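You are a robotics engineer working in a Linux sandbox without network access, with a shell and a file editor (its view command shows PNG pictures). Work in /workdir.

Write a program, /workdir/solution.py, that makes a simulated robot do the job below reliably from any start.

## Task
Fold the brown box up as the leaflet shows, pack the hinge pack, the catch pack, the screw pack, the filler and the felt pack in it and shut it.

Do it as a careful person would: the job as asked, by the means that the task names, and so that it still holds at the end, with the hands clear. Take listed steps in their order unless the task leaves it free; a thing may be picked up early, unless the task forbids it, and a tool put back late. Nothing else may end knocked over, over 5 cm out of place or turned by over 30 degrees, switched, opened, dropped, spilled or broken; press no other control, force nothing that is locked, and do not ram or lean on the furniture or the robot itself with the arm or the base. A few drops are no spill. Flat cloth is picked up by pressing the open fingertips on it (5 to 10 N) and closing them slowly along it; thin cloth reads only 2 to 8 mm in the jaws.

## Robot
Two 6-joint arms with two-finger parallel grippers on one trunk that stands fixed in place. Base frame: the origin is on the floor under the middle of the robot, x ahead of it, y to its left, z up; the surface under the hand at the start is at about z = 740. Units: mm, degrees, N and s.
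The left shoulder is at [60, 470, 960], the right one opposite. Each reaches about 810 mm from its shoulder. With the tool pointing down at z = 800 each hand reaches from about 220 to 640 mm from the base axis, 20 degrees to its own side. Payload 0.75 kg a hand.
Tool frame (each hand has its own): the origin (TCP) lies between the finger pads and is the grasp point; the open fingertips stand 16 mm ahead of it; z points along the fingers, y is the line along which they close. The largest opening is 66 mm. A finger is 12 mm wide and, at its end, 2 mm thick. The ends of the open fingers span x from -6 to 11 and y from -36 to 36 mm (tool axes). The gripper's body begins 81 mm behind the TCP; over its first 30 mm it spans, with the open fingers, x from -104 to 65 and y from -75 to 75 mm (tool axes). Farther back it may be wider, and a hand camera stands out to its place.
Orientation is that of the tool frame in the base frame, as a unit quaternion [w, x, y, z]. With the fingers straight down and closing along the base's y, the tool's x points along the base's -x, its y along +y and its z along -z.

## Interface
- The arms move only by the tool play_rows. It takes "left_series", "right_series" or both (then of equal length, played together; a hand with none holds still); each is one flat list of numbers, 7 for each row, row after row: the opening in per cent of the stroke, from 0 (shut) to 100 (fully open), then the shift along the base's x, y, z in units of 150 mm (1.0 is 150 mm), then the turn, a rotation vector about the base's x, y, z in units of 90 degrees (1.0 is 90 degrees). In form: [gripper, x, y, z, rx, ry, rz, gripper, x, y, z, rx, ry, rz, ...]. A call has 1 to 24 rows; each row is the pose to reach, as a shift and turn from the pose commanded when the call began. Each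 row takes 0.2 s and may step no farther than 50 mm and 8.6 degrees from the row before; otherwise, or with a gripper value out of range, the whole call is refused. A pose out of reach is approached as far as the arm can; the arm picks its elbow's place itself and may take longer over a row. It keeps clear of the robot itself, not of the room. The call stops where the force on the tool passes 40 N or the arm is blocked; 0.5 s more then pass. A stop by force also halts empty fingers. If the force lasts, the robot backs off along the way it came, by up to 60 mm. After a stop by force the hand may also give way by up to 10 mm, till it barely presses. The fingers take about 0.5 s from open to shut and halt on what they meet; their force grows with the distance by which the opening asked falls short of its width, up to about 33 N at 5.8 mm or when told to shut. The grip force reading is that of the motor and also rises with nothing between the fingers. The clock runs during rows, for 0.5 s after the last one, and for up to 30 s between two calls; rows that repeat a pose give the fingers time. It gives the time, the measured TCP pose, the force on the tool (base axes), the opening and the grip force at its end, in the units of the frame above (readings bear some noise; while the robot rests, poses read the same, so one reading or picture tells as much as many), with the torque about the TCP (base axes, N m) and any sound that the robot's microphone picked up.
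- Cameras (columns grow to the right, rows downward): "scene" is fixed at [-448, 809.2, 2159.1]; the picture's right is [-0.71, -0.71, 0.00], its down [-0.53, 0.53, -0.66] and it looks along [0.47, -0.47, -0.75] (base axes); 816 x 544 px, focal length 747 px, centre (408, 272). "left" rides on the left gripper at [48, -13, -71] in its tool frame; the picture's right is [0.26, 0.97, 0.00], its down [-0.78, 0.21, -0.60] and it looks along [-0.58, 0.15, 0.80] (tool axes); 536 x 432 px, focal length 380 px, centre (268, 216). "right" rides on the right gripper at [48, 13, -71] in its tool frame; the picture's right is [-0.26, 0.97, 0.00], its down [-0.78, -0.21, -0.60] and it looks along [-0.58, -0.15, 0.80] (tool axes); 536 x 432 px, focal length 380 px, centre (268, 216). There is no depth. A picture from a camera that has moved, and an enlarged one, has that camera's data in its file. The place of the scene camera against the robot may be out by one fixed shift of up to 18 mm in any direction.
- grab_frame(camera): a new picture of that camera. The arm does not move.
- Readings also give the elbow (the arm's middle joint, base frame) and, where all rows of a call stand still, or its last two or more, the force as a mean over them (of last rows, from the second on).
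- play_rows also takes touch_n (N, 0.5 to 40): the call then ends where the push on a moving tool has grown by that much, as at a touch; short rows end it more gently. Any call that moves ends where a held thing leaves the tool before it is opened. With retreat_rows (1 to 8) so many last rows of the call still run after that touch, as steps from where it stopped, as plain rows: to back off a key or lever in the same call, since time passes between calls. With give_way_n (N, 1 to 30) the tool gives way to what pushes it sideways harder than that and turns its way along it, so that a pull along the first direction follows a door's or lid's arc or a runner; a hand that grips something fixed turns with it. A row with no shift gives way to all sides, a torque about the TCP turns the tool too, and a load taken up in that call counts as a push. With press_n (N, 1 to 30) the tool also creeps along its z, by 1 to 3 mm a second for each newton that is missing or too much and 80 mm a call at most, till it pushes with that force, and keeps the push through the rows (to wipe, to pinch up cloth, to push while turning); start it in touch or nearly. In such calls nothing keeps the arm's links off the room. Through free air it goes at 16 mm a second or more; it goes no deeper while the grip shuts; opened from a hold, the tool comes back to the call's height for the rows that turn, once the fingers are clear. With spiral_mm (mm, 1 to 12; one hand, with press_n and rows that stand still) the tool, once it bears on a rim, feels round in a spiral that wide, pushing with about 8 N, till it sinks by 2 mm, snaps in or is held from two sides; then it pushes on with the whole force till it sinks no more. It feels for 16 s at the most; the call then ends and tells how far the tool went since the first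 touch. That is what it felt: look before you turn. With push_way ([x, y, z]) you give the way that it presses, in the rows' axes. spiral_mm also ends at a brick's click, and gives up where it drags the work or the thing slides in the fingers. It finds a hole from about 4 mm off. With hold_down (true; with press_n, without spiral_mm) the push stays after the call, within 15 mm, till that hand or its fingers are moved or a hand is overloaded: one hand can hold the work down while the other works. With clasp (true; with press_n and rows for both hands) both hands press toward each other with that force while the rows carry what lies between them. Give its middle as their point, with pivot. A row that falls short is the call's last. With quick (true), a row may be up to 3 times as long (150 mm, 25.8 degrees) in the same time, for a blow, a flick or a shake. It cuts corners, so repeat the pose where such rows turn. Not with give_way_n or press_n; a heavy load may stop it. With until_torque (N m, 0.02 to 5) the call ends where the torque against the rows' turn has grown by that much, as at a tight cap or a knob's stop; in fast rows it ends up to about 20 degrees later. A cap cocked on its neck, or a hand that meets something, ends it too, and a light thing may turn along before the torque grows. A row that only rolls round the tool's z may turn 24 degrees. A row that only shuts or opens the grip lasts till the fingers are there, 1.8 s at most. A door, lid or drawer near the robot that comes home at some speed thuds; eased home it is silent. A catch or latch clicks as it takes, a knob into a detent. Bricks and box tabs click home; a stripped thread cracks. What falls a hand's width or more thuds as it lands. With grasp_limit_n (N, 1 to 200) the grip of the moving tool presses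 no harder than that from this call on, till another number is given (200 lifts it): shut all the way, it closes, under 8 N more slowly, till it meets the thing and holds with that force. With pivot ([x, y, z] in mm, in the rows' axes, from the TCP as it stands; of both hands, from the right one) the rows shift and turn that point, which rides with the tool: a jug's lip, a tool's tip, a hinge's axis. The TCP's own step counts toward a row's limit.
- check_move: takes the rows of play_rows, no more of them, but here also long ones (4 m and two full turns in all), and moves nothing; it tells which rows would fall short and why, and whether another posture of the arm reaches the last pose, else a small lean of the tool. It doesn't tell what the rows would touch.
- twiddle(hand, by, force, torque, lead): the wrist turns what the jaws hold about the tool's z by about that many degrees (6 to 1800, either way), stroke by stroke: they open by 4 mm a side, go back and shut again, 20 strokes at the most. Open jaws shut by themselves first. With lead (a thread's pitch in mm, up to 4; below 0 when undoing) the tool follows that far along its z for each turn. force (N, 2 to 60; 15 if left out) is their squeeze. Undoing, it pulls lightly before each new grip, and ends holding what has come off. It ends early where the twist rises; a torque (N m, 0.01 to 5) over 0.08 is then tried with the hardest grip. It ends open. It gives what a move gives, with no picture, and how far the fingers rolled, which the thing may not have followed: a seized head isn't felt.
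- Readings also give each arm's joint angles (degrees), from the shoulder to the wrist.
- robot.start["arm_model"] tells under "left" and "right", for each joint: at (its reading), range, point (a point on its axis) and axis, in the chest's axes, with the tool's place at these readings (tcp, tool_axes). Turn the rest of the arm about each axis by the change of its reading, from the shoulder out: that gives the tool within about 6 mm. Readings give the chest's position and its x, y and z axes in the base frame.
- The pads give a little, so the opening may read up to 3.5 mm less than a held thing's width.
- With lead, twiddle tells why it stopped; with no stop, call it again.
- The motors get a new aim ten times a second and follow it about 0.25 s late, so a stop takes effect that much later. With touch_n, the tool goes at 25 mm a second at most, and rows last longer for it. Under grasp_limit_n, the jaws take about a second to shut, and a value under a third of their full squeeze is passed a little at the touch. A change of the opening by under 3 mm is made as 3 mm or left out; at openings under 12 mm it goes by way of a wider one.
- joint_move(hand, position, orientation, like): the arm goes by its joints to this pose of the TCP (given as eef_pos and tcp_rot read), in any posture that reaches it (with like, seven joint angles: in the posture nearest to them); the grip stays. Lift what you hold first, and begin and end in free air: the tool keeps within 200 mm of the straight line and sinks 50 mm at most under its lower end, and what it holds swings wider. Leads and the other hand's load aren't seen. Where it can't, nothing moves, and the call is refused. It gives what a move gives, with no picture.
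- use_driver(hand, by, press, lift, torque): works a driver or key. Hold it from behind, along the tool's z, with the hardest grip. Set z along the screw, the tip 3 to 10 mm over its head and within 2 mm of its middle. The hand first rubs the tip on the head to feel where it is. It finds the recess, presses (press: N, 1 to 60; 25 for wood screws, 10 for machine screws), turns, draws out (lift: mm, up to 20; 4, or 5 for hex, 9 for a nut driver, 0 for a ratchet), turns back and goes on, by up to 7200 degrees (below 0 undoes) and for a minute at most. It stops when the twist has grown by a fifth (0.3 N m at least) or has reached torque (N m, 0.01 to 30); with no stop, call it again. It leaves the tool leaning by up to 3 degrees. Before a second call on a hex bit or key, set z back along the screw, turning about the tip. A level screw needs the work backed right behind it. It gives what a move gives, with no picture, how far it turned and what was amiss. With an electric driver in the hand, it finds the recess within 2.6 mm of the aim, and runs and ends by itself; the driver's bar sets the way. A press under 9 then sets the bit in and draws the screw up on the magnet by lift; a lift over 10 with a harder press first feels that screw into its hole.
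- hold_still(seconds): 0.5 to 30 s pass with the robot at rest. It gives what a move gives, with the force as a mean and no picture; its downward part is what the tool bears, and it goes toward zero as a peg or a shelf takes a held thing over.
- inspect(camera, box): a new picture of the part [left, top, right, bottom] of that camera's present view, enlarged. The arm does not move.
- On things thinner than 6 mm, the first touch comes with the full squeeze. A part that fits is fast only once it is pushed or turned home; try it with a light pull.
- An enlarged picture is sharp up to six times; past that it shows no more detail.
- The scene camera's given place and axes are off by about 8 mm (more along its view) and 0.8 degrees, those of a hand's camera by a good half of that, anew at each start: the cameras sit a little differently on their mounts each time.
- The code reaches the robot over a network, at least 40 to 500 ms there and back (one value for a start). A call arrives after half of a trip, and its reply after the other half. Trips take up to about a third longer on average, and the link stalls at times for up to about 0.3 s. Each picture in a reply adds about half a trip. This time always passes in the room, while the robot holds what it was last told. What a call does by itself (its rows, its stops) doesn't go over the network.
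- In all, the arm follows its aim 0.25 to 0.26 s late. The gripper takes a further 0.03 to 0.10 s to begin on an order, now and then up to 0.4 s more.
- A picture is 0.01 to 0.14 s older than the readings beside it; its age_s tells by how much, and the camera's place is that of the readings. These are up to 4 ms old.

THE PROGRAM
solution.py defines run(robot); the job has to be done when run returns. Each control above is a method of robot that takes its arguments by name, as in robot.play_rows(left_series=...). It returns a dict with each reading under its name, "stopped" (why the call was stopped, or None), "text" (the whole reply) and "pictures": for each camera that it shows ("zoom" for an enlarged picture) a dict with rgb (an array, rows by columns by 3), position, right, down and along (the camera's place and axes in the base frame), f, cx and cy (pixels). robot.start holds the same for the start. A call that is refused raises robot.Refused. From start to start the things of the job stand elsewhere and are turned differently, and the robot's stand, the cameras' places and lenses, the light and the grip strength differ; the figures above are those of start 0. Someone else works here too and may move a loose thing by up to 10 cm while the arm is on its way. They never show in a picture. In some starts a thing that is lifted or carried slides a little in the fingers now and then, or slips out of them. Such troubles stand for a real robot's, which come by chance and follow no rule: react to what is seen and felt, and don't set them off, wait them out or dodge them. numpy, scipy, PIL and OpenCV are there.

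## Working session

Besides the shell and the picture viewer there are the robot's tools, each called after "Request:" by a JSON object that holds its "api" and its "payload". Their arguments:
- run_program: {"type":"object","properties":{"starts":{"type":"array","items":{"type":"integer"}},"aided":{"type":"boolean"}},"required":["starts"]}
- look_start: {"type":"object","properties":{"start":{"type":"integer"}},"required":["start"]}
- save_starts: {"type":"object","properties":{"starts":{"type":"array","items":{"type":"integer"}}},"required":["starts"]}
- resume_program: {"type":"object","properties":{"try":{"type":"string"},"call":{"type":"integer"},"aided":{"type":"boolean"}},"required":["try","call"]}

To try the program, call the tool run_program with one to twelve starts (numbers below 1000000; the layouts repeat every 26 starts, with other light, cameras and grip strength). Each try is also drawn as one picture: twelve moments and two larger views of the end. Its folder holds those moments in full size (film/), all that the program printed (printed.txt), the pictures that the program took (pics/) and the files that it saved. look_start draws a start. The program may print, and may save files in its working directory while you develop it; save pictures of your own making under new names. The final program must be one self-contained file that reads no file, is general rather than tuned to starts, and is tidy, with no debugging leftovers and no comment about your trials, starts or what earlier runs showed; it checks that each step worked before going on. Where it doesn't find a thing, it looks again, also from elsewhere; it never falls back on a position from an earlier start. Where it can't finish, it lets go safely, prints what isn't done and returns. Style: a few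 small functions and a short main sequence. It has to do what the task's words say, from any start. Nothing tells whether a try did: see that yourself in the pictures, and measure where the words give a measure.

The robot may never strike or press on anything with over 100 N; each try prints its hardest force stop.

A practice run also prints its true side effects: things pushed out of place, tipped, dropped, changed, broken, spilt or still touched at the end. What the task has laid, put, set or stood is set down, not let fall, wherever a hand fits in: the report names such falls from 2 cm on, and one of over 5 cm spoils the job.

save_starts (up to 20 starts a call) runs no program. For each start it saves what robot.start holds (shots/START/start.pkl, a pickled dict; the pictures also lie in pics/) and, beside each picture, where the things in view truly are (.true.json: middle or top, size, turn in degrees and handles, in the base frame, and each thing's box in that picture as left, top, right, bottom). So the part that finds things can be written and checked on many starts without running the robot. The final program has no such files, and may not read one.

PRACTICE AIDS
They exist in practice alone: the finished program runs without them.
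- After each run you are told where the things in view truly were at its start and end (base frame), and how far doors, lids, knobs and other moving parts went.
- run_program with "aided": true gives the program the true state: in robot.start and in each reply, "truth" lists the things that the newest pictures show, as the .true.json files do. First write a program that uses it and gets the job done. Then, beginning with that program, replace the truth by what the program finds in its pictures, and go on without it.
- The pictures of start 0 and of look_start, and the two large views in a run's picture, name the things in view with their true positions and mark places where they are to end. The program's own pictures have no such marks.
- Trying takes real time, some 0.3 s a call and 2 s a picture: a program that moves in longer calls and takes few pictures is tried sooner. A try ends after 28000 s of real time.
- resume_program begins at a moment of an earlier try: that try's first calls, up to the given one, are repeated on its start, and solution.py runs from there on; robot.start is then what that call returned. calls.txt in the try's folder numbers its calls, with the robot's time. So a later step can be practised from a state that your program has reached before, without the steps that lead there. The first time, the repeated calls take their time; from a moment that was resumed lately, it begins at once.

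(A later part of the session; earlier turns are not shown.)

```bash
cd /workdir; cat src/e_moves.py src/g_lid.py src/h_packs.py
```

```text
# ---------------------------------------------------------------- ways of handling card

def lowest(R, y=0):
    """The corner of a fingertip that meets the table first."""
    return (10 if R[2, 0] < -0.08 else -2 if R[2, 0] > 0.08 else 4, y, 16)


def hold(cell, hand, x, y, R, force, over=110):
    """Press the card on the table with shut fingers."""
    at = lambda z, **more: cell.at((x, y, z), R, lowest(R), **more)
    cell.move(free=True, **{hand: [at(over, gap=0), at(14)]})
    cell.settle(hand, within=2)
    cell.move(8, **{hand: [at(3), at(3, force=-force * UP)]})
    say(cell, hand, 'hold', lowest(R))  #dev


class Edge:
    """A crease, the free edge beyond it, and an open hand whose outer finger works on that edge."""

    def __init__(self, cell, hand, name, spot, reach, R):
        self.cell, self.hand, self.name, self.reach, self.R = cell, hand, name, reach, R
        self.outward = np.array([*PANELS[name].outward, 0.0])
        self.crease = np.array([*np.where(self.outward[:2], PANELS[name].crease, spot), 1.5])
        self.outer, self.gap = np.sign(R[:, 1] @ self.outward), 66

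    def scooped(self, scoop):
        return spin(scoop * np.cross(UP, self.outward)) @ self.R

    def at(self, angle, scoop=6, radius=0, drop=0, push=0, lift=0):
        """The outer fingertip at the edge, pushing along the card and lifting across it."""
        c, s = cos_sin(angle)
        along, across = c * self.outward + s * UP, c * UP - s * self.outward
        point = self.crease + (self.reach + radius) * along - 1.2 * across - drop * UP
        tip = lowest(self.R, self.outer * self.gap / 2)
        return self.cell.at(point, self.scooped(scoop), tip, self.gap, lift * across - push * along)

    def move(self, ways, step=24):
        self.cell.against(self.hand, ways, step)
        say(self.cell, self.hand, str(self.name), lowest(self.R, self.outer * self.gap / 2))  #dev

    def come_down(self, scoop, height):
        self.cell.move(free=True, **{self.hand: [self.at(0, scoop, 8, -height), self.at(0, scoop, 8, -10)]})
        self.cell.settle(self.hand)

    def pry(self, lift, path):
        """Raise the edge off the table by the pad's friction, along a path of (angle, scoop, push)."""
        scoop = path[0][1]
        self.move([self.at(0, scoop, 7, lift=-2), self.at(0, scoop, push=2, lift=-2),
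                   self.at(0, scoop, push=22, lift=-1), self.at(0, scoop, push=22)], 4)
        for a, k, push in path: self.move([self.at(a, k, push=push, lift=lift * min(1, a / 10))], 8)  #dev

    def drop(self, angle, scoop):
        """Let a raised edge spring back, and draw the finger away from it."""
        self.move([self.at(0.7 * angle, scoop, push=3, lift=1), self.at(0.5 * angle, scoop, 11)], 6)

    def bend_over(self, top, force, seconds):
        """From under the raised edge push the panel over to top, let its crease set there, and ease it back."""
        self.move([self.at(0, 6, 10, -25), self.at(0, 6, 8, -6)], 12)
        self.move([self.at(a, drop=13, push=push, lift=lift) for a, push, lift in
                   ((22, 0, 0), (24, 4, 2), (32, 4, 4), (45, 3, 4), (60, 1, 4))], 6)
        self.gap = 30
        self.move([self.at(60, drop=13, lift=3)] * 2, 8)
        self.move([self.at(a, radius=-8, lift=np.interp(a, (top - 25, top), (4, force)))
                   for a in np.linspace(75, top, 7)], 8)
        self.cell.wait(seconds)
        say(self.cell, self.hand, 'held', lowest(self.R, self.outer * self.gap / 2))  #dev
        self.move([self.at(a - 4, radius=-6) for a in np.linspace(top - 6, 0.45 * top, 6)], 10)
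        self.cell.rise(55, self.hand)


def crease_up(cell, edge):
    """Pry a short panel up twice, so that it stays clear of the table."""
    edge.come_down(6, 90)
    edge.pry(5, [(a, 6, push) for a, push in ((5, 22), (10, 22), (15, 22), (20, 22), (27, 20), (35, 16), (43, 12), (50, 8))])
    edge.drop(50, 6)


def on_front(cell, z=25, tilt=0, **more):
    """The left hand astride the rolled front wall, with the tray tilted forward about that wall's foot."""
    T, foot = spin([-tilt, 0, 0]), np.array([0, 103, 0])
    return cell.at(foot + T @ (0, -5, z), T @ tool(0, 0), **more)


def pinch_front(cell):
    cell.move(free=True, left=[on_front(cell, 110, gap=40), on_front(cell, 65)])
    cell.settle("left", within=1.5)
    cell.move(12, free=True, left=[on_front(cell)])
    cell.move(left=[Way(gap=0)] * 3)
    say(cell, 'left', 'pinched')  #dev


def drag(cell, x, y):
    """Pull the formed tray by its front wall until it stands square at this place."""
    pinch_front(cell)
    ways, start, goal = [], (cell.centre, rz(cell.yaw)), (np.array([x, y, TABLE]), np.eye(3))
    for share in np.linspace(0, 1, 5)[1:]:
        cell.centre, B = between(start, goal, share)
        cell.yaw = rotvec(B)[2]
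        ways.append(on_front(cell))
    cell.move(10, left=ways)
    say(cell, 'left', 'dragged')  #dev


def release(cell, hand, gap=40, height=85):
    cell.move(**{hand: [Way(force=(0, 0, 0))]})
    cell.move(**{hand: [Way(gap=gap)] * 3})
    cell.rise(height, hand)
def tilted(angle):
    """Fingers that close along y and lean toward +y."""
    return spin([angle, 0, 0]) @ tool(0, 0)


def behind(angle, radius):
    """A point at this angle above the table and this distance from the back wall's crease."""
    c, s = cos_sin(angle)
    return np.array([0, -101.5 - radius * c, 1.5 + radius * s])


def raise_lid(cell):
    """Step 6: stand the back wall and the lid up, then lay them back to work on the lid's wings and flap."""
    def carry(angle, pull=0, gap=0, radius=282):
        force = pull * (behind(angle, 1) - behind(angle, 0))
        return cell.at(behind(angle, radius), tilted(np.clip(80 - angle, 8, 62)), (4, 0, 0), gap, force)

    drag(cell, 400, 10)
    cell.move(8, left=[on_front(cell, tilt=7)], right=[carry(25, gap=66, radius=350), carry(13, gap=66, radius=335)])
    say(cell, 'left', 'tilted')  #dev
    cell.move(10, free=True, right=[carry(13, gap=66, radius=280)])
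    cell.move(right=[Way(gap=0)] * 3)
    say(cell, 'right', 'flap')  #dev
    assert FAKE or cell.reading['right_opening'] > 0.5  #dev
    release(cell, "left")
    hold(cell, "left", 0, -25, tool(-90, 42), 22)
    for a, pull in ((17, 5), (17, 10), (22, 10), (28, 10), (35, 10), (45, 8), (55, 8), (70, 6), (80, 6), (90, 6)):
        cell.against("right", [carry(a, pull)], 15)
        say(cell, 'right', f'up {a}')  #dev
    zoom(cell, (0, -100, 120), 200)  #dev
    for a in (70, 55, 40, 25, 15, 9):
        cell.against("right", [carry(a, 6)], 20)
        say(cell, 'right', f'down {a}')  #dev
    cell.against("right", [carry(9)])
    cell.move(right=[Way(gap=50)] * 3)
    cell.move(12, right=[carry(15, gap=50), carry(18, gap=50, radius=335)])
    say(cell, 'right', 'laid')  #dev
    cell.rise(70, "right")
    cell.move(right=[cell.at((0, -330, 190), tool(0, 0))])
    hold(cell, "right", 0, -190, tool(0, 0), 6, 130)
    cell.wait(8)
    say(cell, 'right', 'flat')  #dev
    cell.rise(120, "right")
    say(cell, 'right', 'rest')  #dev
    cell.rise(100, "left")


def fold_wing(cell, s):
    edge = Edge(cell, "right", ("wing", s), -262, 45, tool(90, 28 if s < 0 else 42))
    cell.move(right=[edge.at(0, 6, 8, -120)], left=[cell.at((0, -150, 130), tool(-90, 42))])
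    hold(cell, "left", -25 * s, -235, tool(-90, 42), 28, 130)
    crease_up(cell, edge)
    true_look(cell); assert FAKE or cell.angles['wing', s] > 12  #dev
    edge.bend_over(160, 6, 12)
    cell.rise(120, "left")


def fold_flap(cell):
    edge = Edge(cell, "right", "flap", -15, 45.2, tool(0, 25))
    cell.move(right=[edge.at(0, 6, 8, -120)], left=[cell.at((0, -150, 130), tool(-90, 42))])
    hold(cell, "left", 5, -255, tool(-90, 45), 28, 130)
    crease_up(cell, edge)
    edge.bend_over(105, 5, 4)
    cell.rise(120, "left")


def shut(cell):
    """Step 8: swing the lid over, bend its flap in behind the front wall, and press it home."""
    L = tilted(-55)

    def under(angle, radius, lean=60):
        return cell.at(behind(angle, radius), tilted(lean), gap=0)

    def astride(angle, push=0, back=89):
        """The upper fingertip on the lid, the lower one behind the back wall."""
        point = outside("lid", 0, -211, {"back": back, "lid": angle})[0]
        lean = min(np.degrees(np.arccos((point[1] + 105) / 66)), 62)
        return cell.at(point, tilted(lean), (4, 34, 16), 66, (0, push, 0))

    def corner(lid, lean, gap=45, down=0, push=0, back=43):
        """The left hand astride the flap's crease: one fingertip on the lid, the other in front of the flap."""
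        point = outside("lid", 0, back - 347.8, {"back": 89, "lid": lid})[0]
        return cell.at(point, tilted(-lean), (4, -gap / 2 - 1, 16), gap, (0, -push, -down))

    pinch_front(cell)
    cell.jump("right", under(35, 330, 55))
    cell.move(right=[under(20, 350, 60), under(7.5, 310, 63)])
    cell.move(8, left=[on_front(cell, tilt=10)])
    say(cell, 'left', 'tilted')  #dev
    cell.move(10, right=[under(9.5, 230, 63)])
    say(cell, 'right', 'under')  #dev
    cell.move(10, right=[under(20, 230, 72)])
    say(cell, 'right', 'under')  #dev
    cell.move(8, left=[on_front(cell)])
    release(cell, "left", 30, 52)
    cell.move(12, left=[cell.at((0, 130, 75), L), cell.at((0, 118, 46), L, gap=0), cell.at((0, 104, 46), L)])
    say(cell, 'left', 'backstop')  #dev
    for way in (under(20, 230, 72), under(35, 228, 72), under(50, 222, 72), under(65, 210, 70), under(72, 165, 65), under(72, 112, 62)):
        cell.move(12, right=[way])
        say(cell, 'right', 'stroke')  #dev
    for way in (astride(0, back=72), astride(0, back=72), astride(0, back=85), astride(15), astride(30)):
        cell.move(6, right=[way])
        say(cell, 'right', 'astride')  #dev
    zoom(cell, (0, 0, 60), 200)  #dev
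    for a in (40, 50, 58, 65):
        cell.move(6, right=[astride(a, 3)])
        say(cell, 'right', f'astride {a}')  #dev
    zoom(cell, (0, 0, 60), 170)  #dev
    true_look(cell)  #dev
    assert FAKE or 72 > cell.angles['lid'] > 55  #dev
    cell.move(12, free=True, left=[cell.at((0, 150, 46), L), cell.at((0, 150, 180), tilted(-25), gap=45), corner(48, 0, back=12)])
    say(cell, 'left', 'over', (4, -23.5, 16))  #dev
    cell.move(6, left=[corner(66, 0, down=1, back=30)])
    say(cell, 'left', 'on lid', (4, -23.5, 16))  #dev
    for lid, lean, back, push in ((67, 5, 35, 3), (68, 8, 40, 5), (69, 11, 45, 7), (75, 16, 45, 7), (82, 22, 44, 7)):
        cell.move(4, left=[corner(lid, lean, 45, 2, push, back)], right=[astride(65, push)])
        say(cell, 'left', f'flap {lid}', (4, -23.5, 16))  #dev
    zoom(cell, (0, 0, 60), 170)  #dev
    cell.move(6, left=[corner(82, 12, 45, 2), corner(82, 5, 66, 2), corner(82, 5, 66, 2)], right=[astride(65, 1)])
    say(cell, 'left', 'let go', (4, -34, 16))  #dev
    cell.move(5, left=[corner(91, 5, 66, 5)])
    cell.wait(10)
    say(cell, 'left', 'home', (4, -34, 16))  #dev
    cell.move(8, right=[Way(force=(0, 0, 0)), cell.at((0, -110, 100), tilted(30))])
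    cell.rise(60, "left")
    say(cell, 'left', 'off')  #dev
    cell.rise(100, "left", "right")
    for i in range(3):  #dev
        cell.wait(20); true_look(cell)  #dev
    zoom(cell, (0, 0, 60), 170)  #dev
# ---------------------------------------------------------------- the things to pack

def grip(centre, R, height=0, gap=None):
    """The fingertips beside a thing, or this high over that place."""
    return Way(np.array([*centre[:2], TABLE + 6 + height]) - R @ TIP, R, gap, np.zeros(3))


def carry(cell, hand, name, centre, R, goal, goal_R, height):
    """Pick a thing up and set it down elsewhere; tell whether it stayed in the fingers."""
    width = PACKS[name].size[1]
    held = lambda: abs(cell.reading[hand + "_opening"] - width + 2) < 5
    cell.move(free=True, **{hand: [grip(centre, R, 70, min(66, width + 18)), grip(centre, R, 24)]})
    cell.settle(hand, within=1.5)
    cell.move(10, free=True, **{hand: [grip(centre, R)]})
    cell.move(limit=15, **{hand: [Way(gap=0)] * 4})
    say(cell, hand, 'grip ' + name)  #dev
    for ways in ([grip(centre, R, height)], [grip(goal, goal_R, height)], [grip(goal, goal_R, 24)]):
        if held():
            cell.move(free=True, **{hand: ways})
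    if held():
        cell.settle(hand, within=1.5)
        cell.move(8, **{hand: [grip(goal, goal_R, -1.5)]})
    say(cell, hand, 'set ' + name)  #dev
    arrived = held()
    cell.move(limit=200, **{hand: [Way(gap=width + 8)] * 3})
    cell.rise(95, hand)
    return arrived


def pack(cell, name):
    centre, yaw = find_pack(cell, name)
    hand = "left" if centre[1] > 0 else "right"
    x, y, heading = PACKS[name].spot
    goal, R = cell.place((x, y * np.sign(centre[1]), 0)), tool(cell.yaw + heading, 0)
    carry(cell, hand, name, centre, tool(wrap(yaw, 180), 0), goal, R, 72)
```

```bash
cd /workdir; cat src/dev.py src/t1.py src/t2.py src/fake.py src/mk.sh src/lg.sh src/rd.py src/rp.py
```

```text
import pickle  #dev
np.set_printoptions(suppress=True, precision=1, linewidth=200)  #dev
FAKE = None  #dev
CAL = {4: {'left': ([0.67, 0.32, -0.62, -2.6, -0.63, -1.0], [-5.62, -1.41, -0.7]), 'right': ([0.65, 0.17, -0.13, -2.02, -0.55, -2.5], [-2.14, 3.02, 0.19])}, 1: {'left': ([1.42, 0.63, -0.25, -4.96, -1.33, 1.0], [-4.5, -3.51, 3.39]), 'right': ([-0.64, -0.15, -0.3, 1.85, -2.01, -3.5], [-9.63, 0.45, -0.9])}}  #dev
NAMES = {'front wall': 'front', 'wall top': 'top', 'inner wall': 'inner', 'back wall': 'back', 'lid': 'lid', 'lid flap': 'flap', **{f'{w} side': ('side', s) for w, s in (('left', 1), ('right', -1))}, **{f'{w} lid wing': ('wing', s) for w, s in (('left', 1), ('right', -1))}, **{f'{w} {e} ear': ('ear', s, t) for w, s in (('left', 1), ('right', -1)) for e, t in (('front', 1), ('back', -1))}}  #dev
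def log(*a):
    with open('log.txt', 'a') as f: print(*a, file=f)
def odd(r):
    o = [l for l in r['text'].split('\n') if not l.startswith(('clock', 'left_', 'right_', 'chest', 'left joints', 'right joints'))]
    if o or r['stopped']: log('ODD', r['clock'], o)
def things(cell): return {t['name']: t for t in cell.robot.truth or []}
def state(cell):
    T = dict(things(cell)); b = T.get('brown box', {})
    if 'brown box lid' in T and 'brown box back wall' not in T and b:
        d = (np.array(T['brown box lid']['pivot']) - b['centre']) @ rz(b['yaw'] - 180); T['brown box back wall'] = {'now': np.degrees(np.arctan2(d[2], -d[1] - 101.5))}
    return f"{b.get('centre')} {b.get('yaw')} t{b.get('tilt')} " + ' '.join(f"{''.join(w[0] for w in n[10:].split())}={t['now']:.1f}" for n, t in T.items() if 'now' in t)
def say(cell, hand, tag='', tip=(4, 0, 16)):
    A = cell.arms[hand]; p, R = A.pose(cell.reading); B = rz(cell.yaw)
    log(tag, hand[0], 'tip', cell.where(hand, tip), 'err', (p + R @ tip - A.aim.p - A.aim.R @ tip) @ B, 'F', (np.array(cell.reading[hand + '_ft_force']) @ B).round(), 'op', cell.reading[hand + '_opening'], cell.reading[hand + '_finger_force'], state(cell))
def zoom(cell, p, size=150):
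    c = cell.robot.grab_frame(camera='scene')['pictures']['scene'] if not hasattr(cell, 'sc') else cell.sc
    cell.sc = c; d = cell.place(p) - c['position']; z = d @ c['along']; x = c['cx'] + c['f'] * (d @ c['right']) / z; y = c['cy'] + c['f'] * (d @ c['down']) / z; w = size * c['f'] / z
    cell.robot.inspect(camera='scene', box=[int(v) for v in (max(0, x - 1.5 * w), max(0, y - w), min(816, x + 1.5 * w), min(544, y + w))])
def true_look(cell):
    if FAKE: return
    cell.robot.grab_frame(camera='scene'); T = things(cell); A = [(0, 0)]; Q = [T['brown box']['centre'][:2]]
    for n, k in NAMES.items():
        t = T.get('brown box ' + n)
        if t: cell.angles[k] = t['now']
        if t and PANELS[k].parent == 'base': A.append(PANELS[k].crease); Q.append(t['pivot'][:2])
    A = np.array(A, float); Q = np.array(Q, float); a = A - A.mean(0); c = Q - Q.mean(0); y = T['brown box']['yaw'] - 180; w = 5000
    cell.yaw = np.degrees(np.arctan2((a[:, 0] * c[:, 1] - a[:, 1] * c[:, 0]).sum() + w * np.sin(np.radians(y)), (a * c).sum() + w * np.cos(np.radians(y))))
    cell.centre = np.r_[Q.mean(0) - rz(cell.yaw)[:2, :2] @ A.mean(0), TABLE]; log('look', cell.centre, round(cell.yaw, 1), state(cell))
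class Rec:
    """Records every call; answers the first n calls from an earlier record when resuming."""
    def __init__(s, robot, old=None, n=0):
        s.robot = robot; s.Refused = robot.Refused; s.start = robot.start; s.old = []; s.i = 0; s.out = open('rec.pkl', 'wb')
        if old and not FAKE:
            with open(f'/workdir/runs/{old}/rec.pkl', 'rb') as f: s.start = pickle.load(f); s.old = [pickle.load(f) for _ in range(n)]
        s.truth = s.start.get('truth'); pickle.dump(s.start, s.out)
    def __getattr__(s, name):
        def call(**kw):
            if s.i < len(s.old):
                n, k, r = s.old[s.i]
                if n != name or repr(k)[:2000] != repr(kw)[:2000]: log('REPLAY DIFFERS', s.i + 1, n, name)
                if s.i == len(s.old) - 1: log('RESUMED')
            else:
                try: r = getattr(s.robot, name)(**kw)
                except s.Refused as e: r = str(e)
            s.i += 1; pickle.dump((name, kw, r), s.out); s.out.flush()
            if isinstance(r, str): raise s.Refused(r)
            s.truth = r.get('truth') or s.truth
            return r
        return call
def find_pack(cell, name):
    T = {'hinge pack': ([354, 293], 130), 'catch pack': ([365, -474], -135), 'screw pack': ([477, 304], -156), 'filler': ([455, -459], 60), 'felt pack': ([326, -435], 179)}
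    return np.array(T[name][0], float), T[name][1]
def run(robot):
    cell = Cell(Rec(robot, '042_start1', 249))
    for h, A in cell.arms.items():
        A.offset, A.shift = map(np.array, CAL[1][h]); A.take_over(cell.reading)
    cell.centre, cell.yaw = np.array([419., -12, 740]), -4
    cell.angles = {('side', 1): 90, ('side', -1): 90, 'front': 90, 'top': 90, 'inner': 90, **{('ear', s, t): 90 for s in (1, -1) for t in (1, -1)}}
    cell.jump('left', cell.at((0, 120, 130), tool(-90, 20)))
    cell.jump('right', cell.at((0, -200, 130), tool(0, 0)))
    true_look(cell)
    raise_lid(cell); true_look(cell)
    drag(cell, 395, 145); release(cell, 'left'); true_look(cell)
    fold_wing(cell, -1); true_look(cell)
    fold_wing(cell, 1); true_look(cell)
    fold_flap(cell); true_look(cell); zoom(cell, (0, -150, 30), 220)
    if FAKE: cell.angles['flap'] = 55
    cell.move(right=[cell.at((0, -400, 200), tool(0, 0))])
    drag(cell, 400, 0); release(cell, 'left'); true_look(cell)
    for name in ("hinge pack", "felt pack", "catch pack", "screw pack", "filler"):
        cell.move(left=[cell.at((0, 300, 150), tool(0, 0))], right=[cell.at((0, -400, 150), tool(0, 0))])
        pack(cell, name)
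    cell.move(right=[cell.at((0, -400, 150), tool(0, 0))])
    true_look(cell); zoom(cell, (0, 0, 30), 150)
    shut(cell)
def run(robot):
    cell = Cell(Rec(robot))
    for h, A in cell.arms.items():
        A.offset, A.shift = map(np.array, CAL[1][h]); A.take_over(cell.reading)
    cell.centre, cell.yaw = np.array([419., -12, 740]), -4
    cell.angles = {('side', 1): 90, ('side', -1): 90, 'front': 90, 'top': 90, 'inner': 90, **{('ear', s, t): 90 for s in (1, -1) for t in (1, -1)}}
    cell.jump('left', cell.at((0, 120, 130), tool(-90, 20)))
    cell.jump('right', cell.at((0, -200, 130), tool(0, 0)))
    true_look(cell)
    raise_lid(cell); true_look(cell)
"""Kinematic stand-in for the robot: catches reach errors, near collisions and typos before a real try."""
import sys,pickle,json,inspect,numpy as np
sys.path.insert(0,'/workdir/dev')
from geom import hand_parts,poly_dist,cKDTree,Rot,nearest,margin,inverse,SIDE
class Fake:
    class Refused(Exception): pass
    def __init__(s,n,g):
        s.start=pickle.load(open(f'/workdir/shots/{n}/start.pkl','rb'));s.start['truth']=json.load(open(f'/workdir/shots/{n}/pics/000_scene.true.json'))['things'];s.G=g;g['FAKE']=s
        s.P={h:(np.array(s.start[h+'_eef_pos']),Rot.from_quat(np.roll(s.start[h+'_tcp_rot'],-1)).as_matrix()) for h in SIDE};s.t=0;s.g={h:100 for h in SIDE};s.q={h:inverse(h,*s.P[h]) for h in SIDE};s.n=0
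    def reply(s):
        r=dict(s.start,text='clock',clock=s.t,pictures={},stopped=None);s.n+=1
        for h,(p,R) in s.P.items():
            sag,play=s.G['sag_and_play'](h,s.q[h]);q=s.q[h]+sag;p,R=s.G['forward'](h,q)
            r[h+'_eef_pos']=list(p);r[h+'_tcp_rot']=list(np.roll(Rot.from_matrix(R).as_quat(),1));r[h+'_joint angles']=list(np.insert(q,2,0));r[h+'_opening']=s.g[h]*.66
        return r
    def play_rows(s,left_series=None,right_series=None,**k):
        for h,x in(('left',left_series),('right',right_series)):
            if not x: continue
            x=np.reshape(x,(-1,7));p0,R0=s.P[h];assert len(x)<=24
            for r in x:
                p,R=p0+150*r[1:4],Rot.from_rotvec(r[4:]*np.pi/2).as_matrix()@R0;pp,RR=s.P[h]
                assert np.linalg.norm(p-pp)<=50 and np.degrees(Rot.from_matrix(R@RR.T).magnitude())<=8.6,'row too long';assert 0<=r[0]<=100
                q=nearest(h,p,R,s.q[h])
                if q is None or np.abs(q-s.q[h]).max()>25: print('JOINTS',s.n,h,s.q[h],q)
                s.P[h]=(p,R);s.g[h]=r[0];s.q[h]=s.q[h] if q is None else q
        s.t+=.2*len(left_series or right_series)/7+.7;return s.reply()
    def joint_move(s,hand,position,orientation,like=None):
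        s.P[hand]=(np.array(position),Rot.from_quat(np.roll(orientation,-1)).as_matrix());s.q[hand]=nearest(hand,*s.P[hand],np.delete(like,2));s.t+=3;return s.reply()
    def hold_still(s,seconds): s.t+=seconds;return s.reply()
    def grab_frame(s,camera): return dict(s.reply(),pictures={camera:s.start['pictures'][camera]})
    def inspect(s,camera,box): return s.grab_frame(camera)
    def check(s,c,rows):
        low={};G=s.G;tag='/'.join(f'{f.function}:{f.lineno}' for f in inspect.stack()[2:6][::-1] if f.function not in('move','against','<module>','run'))
        def note(k,v): low[k]=min(low.get(k,1e9),v)
        n=max(map(len,rows.values()));q={h:c.arms[h].q for h in SIDE};B=G['rz'](c.yaw);fr={k:G['panel_frame'](k,c.angles) for k in G['PANELS']}
        for i in list(range(0,n-1,2))+[n-1]:
            parts={}
            for h in SIDE:
                p,R,g,f=rows[h][min(i,len(rows[h])-1)] if h in rows else c.arms[h].aim
                qq=nearest(h,p-c.arms[h].shift,R,q[h])
                if qq is None: print('UNREACHABLE',tag,h,p,inverse(h,p,R));continue
                q[h]=qq;parts[h]=hand_parts(h,p,R,g,qq)
                if h not in rows: continue
                note(h[0]+' joints',margin(qq));note(h[0]+' sing',abs(qq[4]));note(h[0]+' reach',(605-np.linalg.norm(p-200*R[:,2]-G['shoulder'](h)))/2)
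                for k,P in parts[h].items():
                    note(f'{h[0]} {k} platform',np.hypot(np.maximum(P[:,0]-170,0),np.maximum(P[:,2]-833,0)).min()-10)
                    if k in('f+','f-'): continue
                    note(f'{h[0]} {k} table',P[:,2].min()-740)
                    for nme,(Rp,t) in fr.items(): note(f'{h[0]} {k} {nme}',poly_dist(((P-c.centre)@B-t)@Rp,G['PANELS'][nme].outline).min())
            if len(parts)==2:
                T=cKDTree(np.vstack(list(parts['left'].values())));note('hands',T.query(np.vstack(list(parts['right'].values())))[0].min()-15)
        bad={k:round(v) for k,v in low.items() if v<8}
        if bad: print(s.n,tag,bad)
if __name__=='__main__':
    g={};exec(compile(open('/workdir/solution.py').read(),'solution.py','exec'),g);f=Fake(int(sys.argv[1]),g)
    import os;os.makedirs('/tmp/fk',exist_ok=True);os.chdir('/tmp/fk');g['run'](f);print('fake ok',f.t,f.n)
#!/bin/bash
cd /workdir/src; for f in "$@"; do cat $f.py; echo; echo; done > ../solution.py
#!/bin/bash
exec /workdir/dev/lg.sh "$@"
import pickle,sys,numpy as np
np.set_printoptions(suppress=True,precision=1,linewidth=200)
def load(run):
    out=[]
    with open(f'/workdir/runs/{run}/rec.pkl','rb') as f:
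        start=pickle.load(f)
        while True:
            try: out.append(pickle.load(f))
            except EOFError: break
    return start,out
if __name__=='__main__':
    start,C=load(sys.argv[1]);h=sys.argv[4]
    for i in range(int(sys.argv[2]),int(sys.argv[3])):
        n,k,r=C[i]
        if 'clock' not in r: print(i+1,n);continue
        s=np.reshape(k.get(h+'_series',[0]*7),(-1,7))
        print(i+1,n,len(s),s[-1,1:4]*150,r['clock'],r[h+'_eef_pos'],r[h+'_ft_force'],r[h+'_torque'],r[h+'_joint angles'])
"""replays a recorded run offline with a chattier say()"""
import sys,os,pickle,numpy as np
sys.path.insert(0,'/workdir/src')
from rd import load
run=sys.argv[1];start,C=load(run);lo,hi=int(sys.argv[2]),int(sys.argv[3])
g={};exec(compile(open(f'/workdir/runs/{run}/solution.py').read(),'s','exec'),g)
class R:
    Refused=Exception
    def __init__(s): s.start=start;s.i=0;s.truth=start.get('truth')
    def __getattr__(s,n):
        def call(**k):
            if s.i>=hi: sys.exit()
            s.i+=1;r=C[s.i-1][2];s.truth=r.get('truth') or s.truth;return r
        return call
robot=R();g['Rec']=lambda *a:robot;g['log']=lambda *a:None
order=g['Arm'].order
def o(s,w): r=order(s,w);s.told=r[2];return r
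g['Arm'].order=o;note=g['Cell'].note
np.set_printoptions(suppress=True,precision=2,linewidth=220)
def n(c,r):
    note(c,r)
    if robot.i>=lo:
        for h in sys.argv[4:]:
            A=c.arms[h];q=A.joints(r);sag,play=g['sag_and_play'](h,q)
            print(robot.i,h[0],'err',(A.pose(r)[0]-A.aim.p).round(1),'ff',A.aim.force.round(),'F',np.round(r[h+'_ft_force']),'T',r[h+'_torque'],'\n     strain',A.told+A.offset+sag-q,'qerr',q-A.q,'drift',A.drift.round(1),'trim',np.where(A.drift>0,A.trim[1],A.trim[0]))
g['Cell'].note=n;os.chdir('/tmp');g['run'](robot)
```

```bash
cd /workdir; cat dev/seq5.py; echo -------; cat dev/seq6a.py
```

```text
def cs(a): return np.cos(np.radians(a)),np.sin(np.radians(a))
SHUT=(4,0,16)
def lowtip(R,y=0):
    return (10 if R[2,0]<-.08 else -2 if R[2,0]>.08 else 4,y,16)
def hold(b,h,u,v,R,force=25,over=110):
    t=lowtip(R);W=b.W
    b.go(**{h:[at(W(u,v,over),R,t,g=0),at(W(u,v,14),R,t)]},free=True);b.settle(h,n=1,tol=2)
    b.go(**{h:[at(W(u,v,3),R,t),at(W(u,v,3),R,t,f=[0,0,-force])]},step=8);b.say(h,'hold',t)
def let_go(b,h,up=110):
    p,R=b.arm[h].aim;b.go(**{h:[(p,R,None,[0,0,0]),(p+[0,0,up],R)]})
def other(h): return 'left' if h=='right' else 'right'
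def against(b,h,ways,**k):
    """moves h while the other hand, which holds the work down, pushes back"""
    o=other(h);A=b.arm[o];rows=b.arm[h].path(ways,k.pop('step',24),5.5)
    b.go(**{h:rows,o:[(None,None,None,[-f[0],-f[1],A.force[2]]) for *_,f in rows]},step=45,**k)
def wait(b,t):
    while t>0: b.last=b.r.hold_still(seconds=min(t,30));t-=30
def on(b,panel,uv,angles,out=0):
    R,t=panel_frames(angles)[panel];return b.W(*(R@[*uv,-1.5-out]+t))
def slide(b,c,yaw,spots=((0,-60),(0,230))):
    b.tag='slide';b.truth_frame();c0=b.c[:2].copy();y0=np.degrees(np.arctan2(b.B[1,0],b.B[0,0]));dy=(yaw-y0+180)%360-180
    pt=lambda uv,k,z: np.r_[c0+(c-c0)*k+rz(y0+dy*k)[:2,:2]@uv,740+z]
    R={'left':tool(-65,32),'right':tool(55,25)};T={h:lowtip(R[h]) for h in HANDS};S=dict(zip(HANDS,spots))
    both=lambda f,**k:b.go(**{h:f(h) for h in HANDS},**k)
    for h in HANDS: b.jump(h,*at(pt(S[h],0,110),R[h],T[h]))
    both(lambda h:[at(pt(S[h],0,100),R[h],T[h],g=0),at(pt(S[h],0,12),R[h],T[h])],free=True)
    both(lambda h:[at(pt(S[h],0,3),R[h],T[h]),at(pt(S[h],0,3),R[h],T[h],f=[0,0,-10])],step=8)
    for h in HANDS:b.say(h,'press',T[h])
    both(lambda h:[at(pt(S[h],k,3),R[h],T[h],f=4*unit(pt(S[h],1,0)-pt(S[h],0,0))+[0,0,-10]) for k in np.linspace(0,1,12)],step=15)
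    b.frame(c,yaw)
    for h in HANDS:b.say(h,'slid',T[h])
    both(lambda h:[(None,None,None,b.arm[h].force+.8*(b.arm[h].aim[0]-b.arm[h].pose()[0])*[1,1,0])])
    for h in HANDS:b.say(h,'slid',T[h])
    both(lambda h:[(None,None,None,[0,0,0]),at(pt(S[h],1,110),R[h],T[h])]);b.pic('scene');b.truth_frame();log(b.c,b.B[:2,0])
def side(b,h,s):
    b.tag=f'side{s}';b.truth_frame();W=b.W;B=b.B;t=SIDE[h];lean=28 if s>0 else 42
    c,n=cs(lean);R=B@turn([0,s,0],6)@axes([0,-t*n,-c],np.array([t,0,0]));tip=(10,33*s*t,16);go=lambda left,**k:b.go(**{h:left},**k)
    P=lambda r,a,dz=0,out=0: b.W(s*(101.5+r*cs(a)[0]+out*cs(a)[1]),V,1.5+r*cs(a)[1]-out*cs(a)[0]+dz)
    def force(a,N,F): c,n=cs(a);return B@[s*(-N*c-F*n),0,-N*n+F*c]
    V=(25 if s>0 else 50)*t
    go([at(W(s*163,V,90),R,tip,g=100),at(W(s*163,V,10),R,tip)],free=True);b.settle(h);b.say(h,'over',tip)
    for N,arc in((15,(4,8,12,15,18,21)),(10,(4,8,12,16,22,28,35,42,50))):
        go([at(W(s*162,V,.5),R,tip,f=[0,0,-2])],step=4)
        against(b,h,[at(W(s*155,V,.5),R,tip,f=force(0,2,-2)),at(W(s*155,V,.5),R,tip,f=force(0,N,-1))],step=4);b.say(h,'edge',tip)
        against(b,h,[at(P(53.5,a,0,1.2),R,tip,f=force(a,N-a/10,min(5,a/2))) for a in arc],to={('side',s):arc[-1]});b.say(h,f'lift',tip);a=arc[-1]
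        against(b,h,[at(P(53.5,a*.7,0,1.2),R,tip,f=force(a*.7,5,1)),at(P(64,a*.55),R,tip,f=[0,0,0])],to={('side',s):a*.4},step=6);b.say(h,'off',tip)
        if N==15: go([at(W(s*163,V,8),R,tip)],step=10)
    b.truth_frame();V=45*t;o=other(h);let_go(b,o,10);hold(b,o,-20*s,-40*t,b.arm[o].aim[1],25,20)
    go([at(W(s*165,V,25),R,tip),at(W(s*163,V,6),R,tip)],step=12)
    way=[at(P(53.5,a,-d,1.5),R,tip,f=force(a,N,F)) for a,d,N,F in [(20,13,0,0),(22,13,4,2),(32,13,4,4),(45,13,3,4),(60,12,1,4)]]
    against(b,h,way,step=6,to={('side',s):60});b.say(h,'half',tip)
    against(b,h,[at(P(45,a,0,1.5),R,tip,f=force(a,0,F)) for a,F in ((75,4),(90,4),(105,4),(120,5),(132,6),(142,10),(150,14))],step=8,to={('side',s):151});b.say(h,f'pushed',tip)
    for i in range(2): wait(b,6);b.say(h,f'held',tip)
    against(b,h,[at(P(47,a,0,4),R,tip,f=[0,0,0]) for a in [*range(140,65,-15),70]],step=10,to={('side',s):90});b.say(h,'back',tip)
    go([at(P(50,70,55,4),R,tip)],step=15)
def wall_point(b,s,sa,z,i,v): C,S=cs(sa);return b.W(s*(101.5+z*C-i*S),v,1.5+z*S+i*C)
def ear(b,h,s,t,lean,hlean,sa=85,top=154):
    b.tag=f'ear{s}{t}';b.truth_frame();W=b.W;B=b.B;go=lambda left,**k:b.go(**{h:left},**k);o=other(h)
    c,n=cs(hlean);H=B@turn([0,s,0],90-sa)@axes([0,t*n,-c],np.array([-t,0,0]))
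    c,n=cs(lean);R=B@axes([0,-t*n,-c],np.array([t,0,0]));e=('ear',s,t)
    def sweep(a,r,z=36):
        c,n=cs(a);return at(wall_point(b,s,sa,z,r*n-1.5*c-9*np.clip(c*4,-1,1),t*(98.2+r*c+1.5*n+6*np.clip(n*4,-1,1))),R,SHUT,g=0)
    b.go(**{o:[at(wall_point(b,s,sa,90,0,-t*50),H,SHUT,g=50)],h:[sweep(-45,56,85)]},free=True)
    b.go(**{o:[at(wall_point(b,s,sa,34,0,-t*20),H,SHUT)],h:[sweep(-45,56)]},free=True,step=15);b.settle(o,h,n=2,tol=1.5)
    b.go(**{o:[(None,None,0)]*3+[(None,None,0,[0,0,-8])]});b.say(o,'pinched',SHUT)
    go([sweep(*x) for x in((-30,54),(-10,50),(15,46),(30,43),(45,42))],step=8,to={e:45});b.say(h,'45',SHUT)
    go([sweep(a,42) for a in(60,75,90)],step=8,to={e:90});b.say(h,'90',SHUT)
    go([sweep(a,42) for a in(105,120,135,top)],step=8,to={e:top});b.say(h,'top',SHUT)
    wait(b,8);b.say(h,'held',SHUT)
    go([sweep(a,42) for a in(130,110,90,72)],step=10,to={e:85});b.say(h,'back',SHUT)
    b.go(**{o:[(None,None,0,[0,0,0]),(None,None,50),(None,None,50)]})
    b.go(**{k:[(b.arm[k].aim[0]+[0,0,60],)] for k in HANDS},step=15);b.say(h,'left',SHUT)
def part1(b):
    W=b.W
    slide(b,np.array([400,-5]),180)
    b.go(right=[at(W(-20,0,130),tool(80,42))],left=[at(W(100,-60,130),tool(-90,25))])
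    hold(b,'right',-20,0,tool(80,42),30)
    side(b,'left',1);let_go(b,'right')
    b.go(right=[at(W(-90,90,130),tool(85,35))]);hold(b,'left',5,20,tool(-85,42),30)
    side(b,'right',-1);let_go(b,'left',90);b.zoom(W(0,0,0),200)
def part2(b):
    ear(b,'right',-1,1,25,42);ear(b,'right',1,1,28,40);ear(b,'left',1,-1,28,40);ear(b,'left',-1,-1,30,42)
    b.zoom(b.W(0,0,0),200)
-------
SY=-1
def Rf(b,tilt): c,n=cs(tilt);return b.B@axes([0,n,-c],np.array([0,SY,0.]))
def front(b,h='left'):
    b.tag='front';b.truth_frame();W=b.W;B=b.B;go=lambda left,**k:b.go(**{h:left},**k)
    R=Rf(b,25);tip=(4,-33*SY,16);F=lambda y,z:B@[0,y,z];N=7
    b.go(right=[at(W(0,45,110),tool(80,35))],left=[at(W(0,-170,130),b.arm[h].aim[1])]);b.jump(h,*at(W(0,-222,110),R,tip));hold(b,'right',0,45,tool(80,35),25)
    go([at(W(0,-222,90),R,tip,g=100),at(W(0,-222,10),R,tip)],free=True);b.settle(h);b.say(h,'over',tip)
    for k in range(2):
        go([at(W(0,-221,1),R,tip,f=[0,0,-2])],step=4)
        against(b,h,[at(W(0,-213,1),R,tip,f=F(2,-2)),at(W(0,-213,1),R,tip,f=F(N,-1))],step=4);b.say(h,'edge',tip)
        for v,z,t in((-212,10,27),(-210,20,31),(-206,32,37),(-199,45,44),(-190,58,50)):
            against(b,h,[at(W(0,v,z),Rf(b,t),tip,f=F(N-z/20,2))],step=5);b.say(h,f'lift {z}',tip)
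        against(b,h,[at(W(0,-203,38),Rf(b,45),tip,f=F(2,1)),at(W(0,-222,22),Rf(b,40),tip,f=[0,0,0])],to={'front':10},step=6);b.say(h,'off',tip)
        if k==0: go([at(W(0,-222,8),R,tip)],step=10)
    R=Rf(b,10);N=12
    go([at(W(0,-222,8),R,tip)],step=10)
    go([at(W(0,-221,.5),R,tip,f=[0,0,-2])],step=4)
    against(b,h,[at(W(0,-213,.5),R,tip,f=F(2,-2)),at(W(0,-213,.5),R,tip,f=F(N,-1))],step=4);b.say(h,'edge3',tip)
    for v,z,t,n in((-212.5,10,16,12),(-211,20,24,12),(-207,32,33,11),(-200,45,42,9),(-190,58,48,6)):
        against(b,h,[at(W(0,v,z),Rf(b,t),tip,f=F(n,3.5-n*z/120))],step=5);b.say(h,f'lift {z}',tip)
    against(b,h,[at(W(0,-203,38),Rf(b,45),tip,f=F(2,1)),at(W(0,-222,22),Rf(b,40),tip,f=[0,0,0])],to={'front':10},step=6);b.say(h,'off',tip)
    R=Rf(b,42)
    go([at(W(0,-226,22),R,SHUT,g=0),at(W(0,-226,8),R,SHUT),at(W(0,-212,7),R,SHUT)],step=8);b.say(h,'under',SHUT)
    for A in((12,24,36),(48,60,72),(82,90)):
        against(b,h,[at(on(b,'inner',(0,-197),{'front':a},1),R,SHUT,f=F(2.5*cs(a)[1],2.5*cs(a)[0])) for a in A],step=12,to={'front':A[-1]});b.say(h,f'front {A[-1]}',SHUT)
def roll(b,h='left'):
    b.tag='roll';W=b.W;B=b.B;go=lambda left,**k:b.go(**{h:left},**k);F=lambda y,z:B@[0,y,z]
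    for A in([(15,42,10),(30,40,25)],[(45,32,45),(60,25,62)],[(75,20,60),(90,15,0)],[(105,8,0),(120,0,0)],[(135,-4,0),(150,-5,0)],[(165,-5,0),(180,-4,0)]):
        ways=[]
        for psi,tilt,gap in A:
            ang={'front':90,'top':min(90,psi*.75),'inner':psi-min(90,psi*.75)};p=on(b,'inner',(0,-197),ang,0);vp=((p-b.c)@B)[1];c,n=cs(psi)
            gap=gap or (vp+103)/cs(tilt)[0]
            ways.append(at(p,Rf(b,tilt),(4,SY*(gap/2+(1 if psi<90 else 0)),16),g=gap/.66,f=F(max(7*c,4),-7*n)))
        against(b,h,ways,step=8,to=ang);b.say(h,f'roll {psi}',SHUT)
        if psi in(60,120,180): b.zoom(W(0,-100,20),120)
    def raw(dz,g,n=3,**k):
        r=b.last=b.r.play_rows(left_series=[g,0,0,dz/150,0,0,0]*n,right_series=[0,0,0,0,0,0,0]*n,**k);b.say(h,f'raw {dz} {g} {k} {r["stopped"]}',SHUT)
        log([l for l in r['text'].split('\n') if not l.startswith(('clock','left','right','chest'))])
    raw(-8,0,5,grasp_limit_n=13)
    b.tag='press';b.truth_frame();let_go(b,'right',80)
    R=tool(22,45,-90);t=(4,0,16);U=74
    b.go(right=[at(W(U+10,20,120),R,t)]);b.jump('right',*at(W(U+10,0,120),R,t));b.pic('scene');b.truth_frame()
    b.go(right=[at(W(U+15,-80,100),R,t),at(W(U,-97,68),R,t)],free=True);b.settle('right');b.say('right','over',t)
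    b.go(right=[at(W(U,-97,58),R,t,f=[0,0,-3])],step=4);b.say('right','on',t)
    for fz in (10,18,26,34,42):
        b.go(right=[(None,None,None,[0,0,-fz])]*2);b.say('right',f'down {fz}',t)
    b.zoom(W(40,-100,40),80)
    raw(0,0,4,grasp_limit_n=200);raw(0,20);raw(0,30)
    b.zoom(W(40,-100,40),80)
    raw(0,0,4,grasp_limit_n=15)
    b.go(right=[(None,None,None,[0,0,0])]*2);b.say('right','unloaded',t)
    p=b.arm['right'].aim[0];b.go(right=[(p+[0,0,12],)]*2);b.say('right','up12',t)
    b.go(right=[(None,None,30)]*3);b.say('right','opened',t)
    let_go(b,'right',50);b.say('right','up',t)
    b.go(right=[at(W(60,60,130),R,t)])
    raw(0,45,4,grasp_limit_n=200);raw(45,45);raw(45,45);b.say(h,'up',SHUT);b.zoom(W(0,-100,20),120)
```

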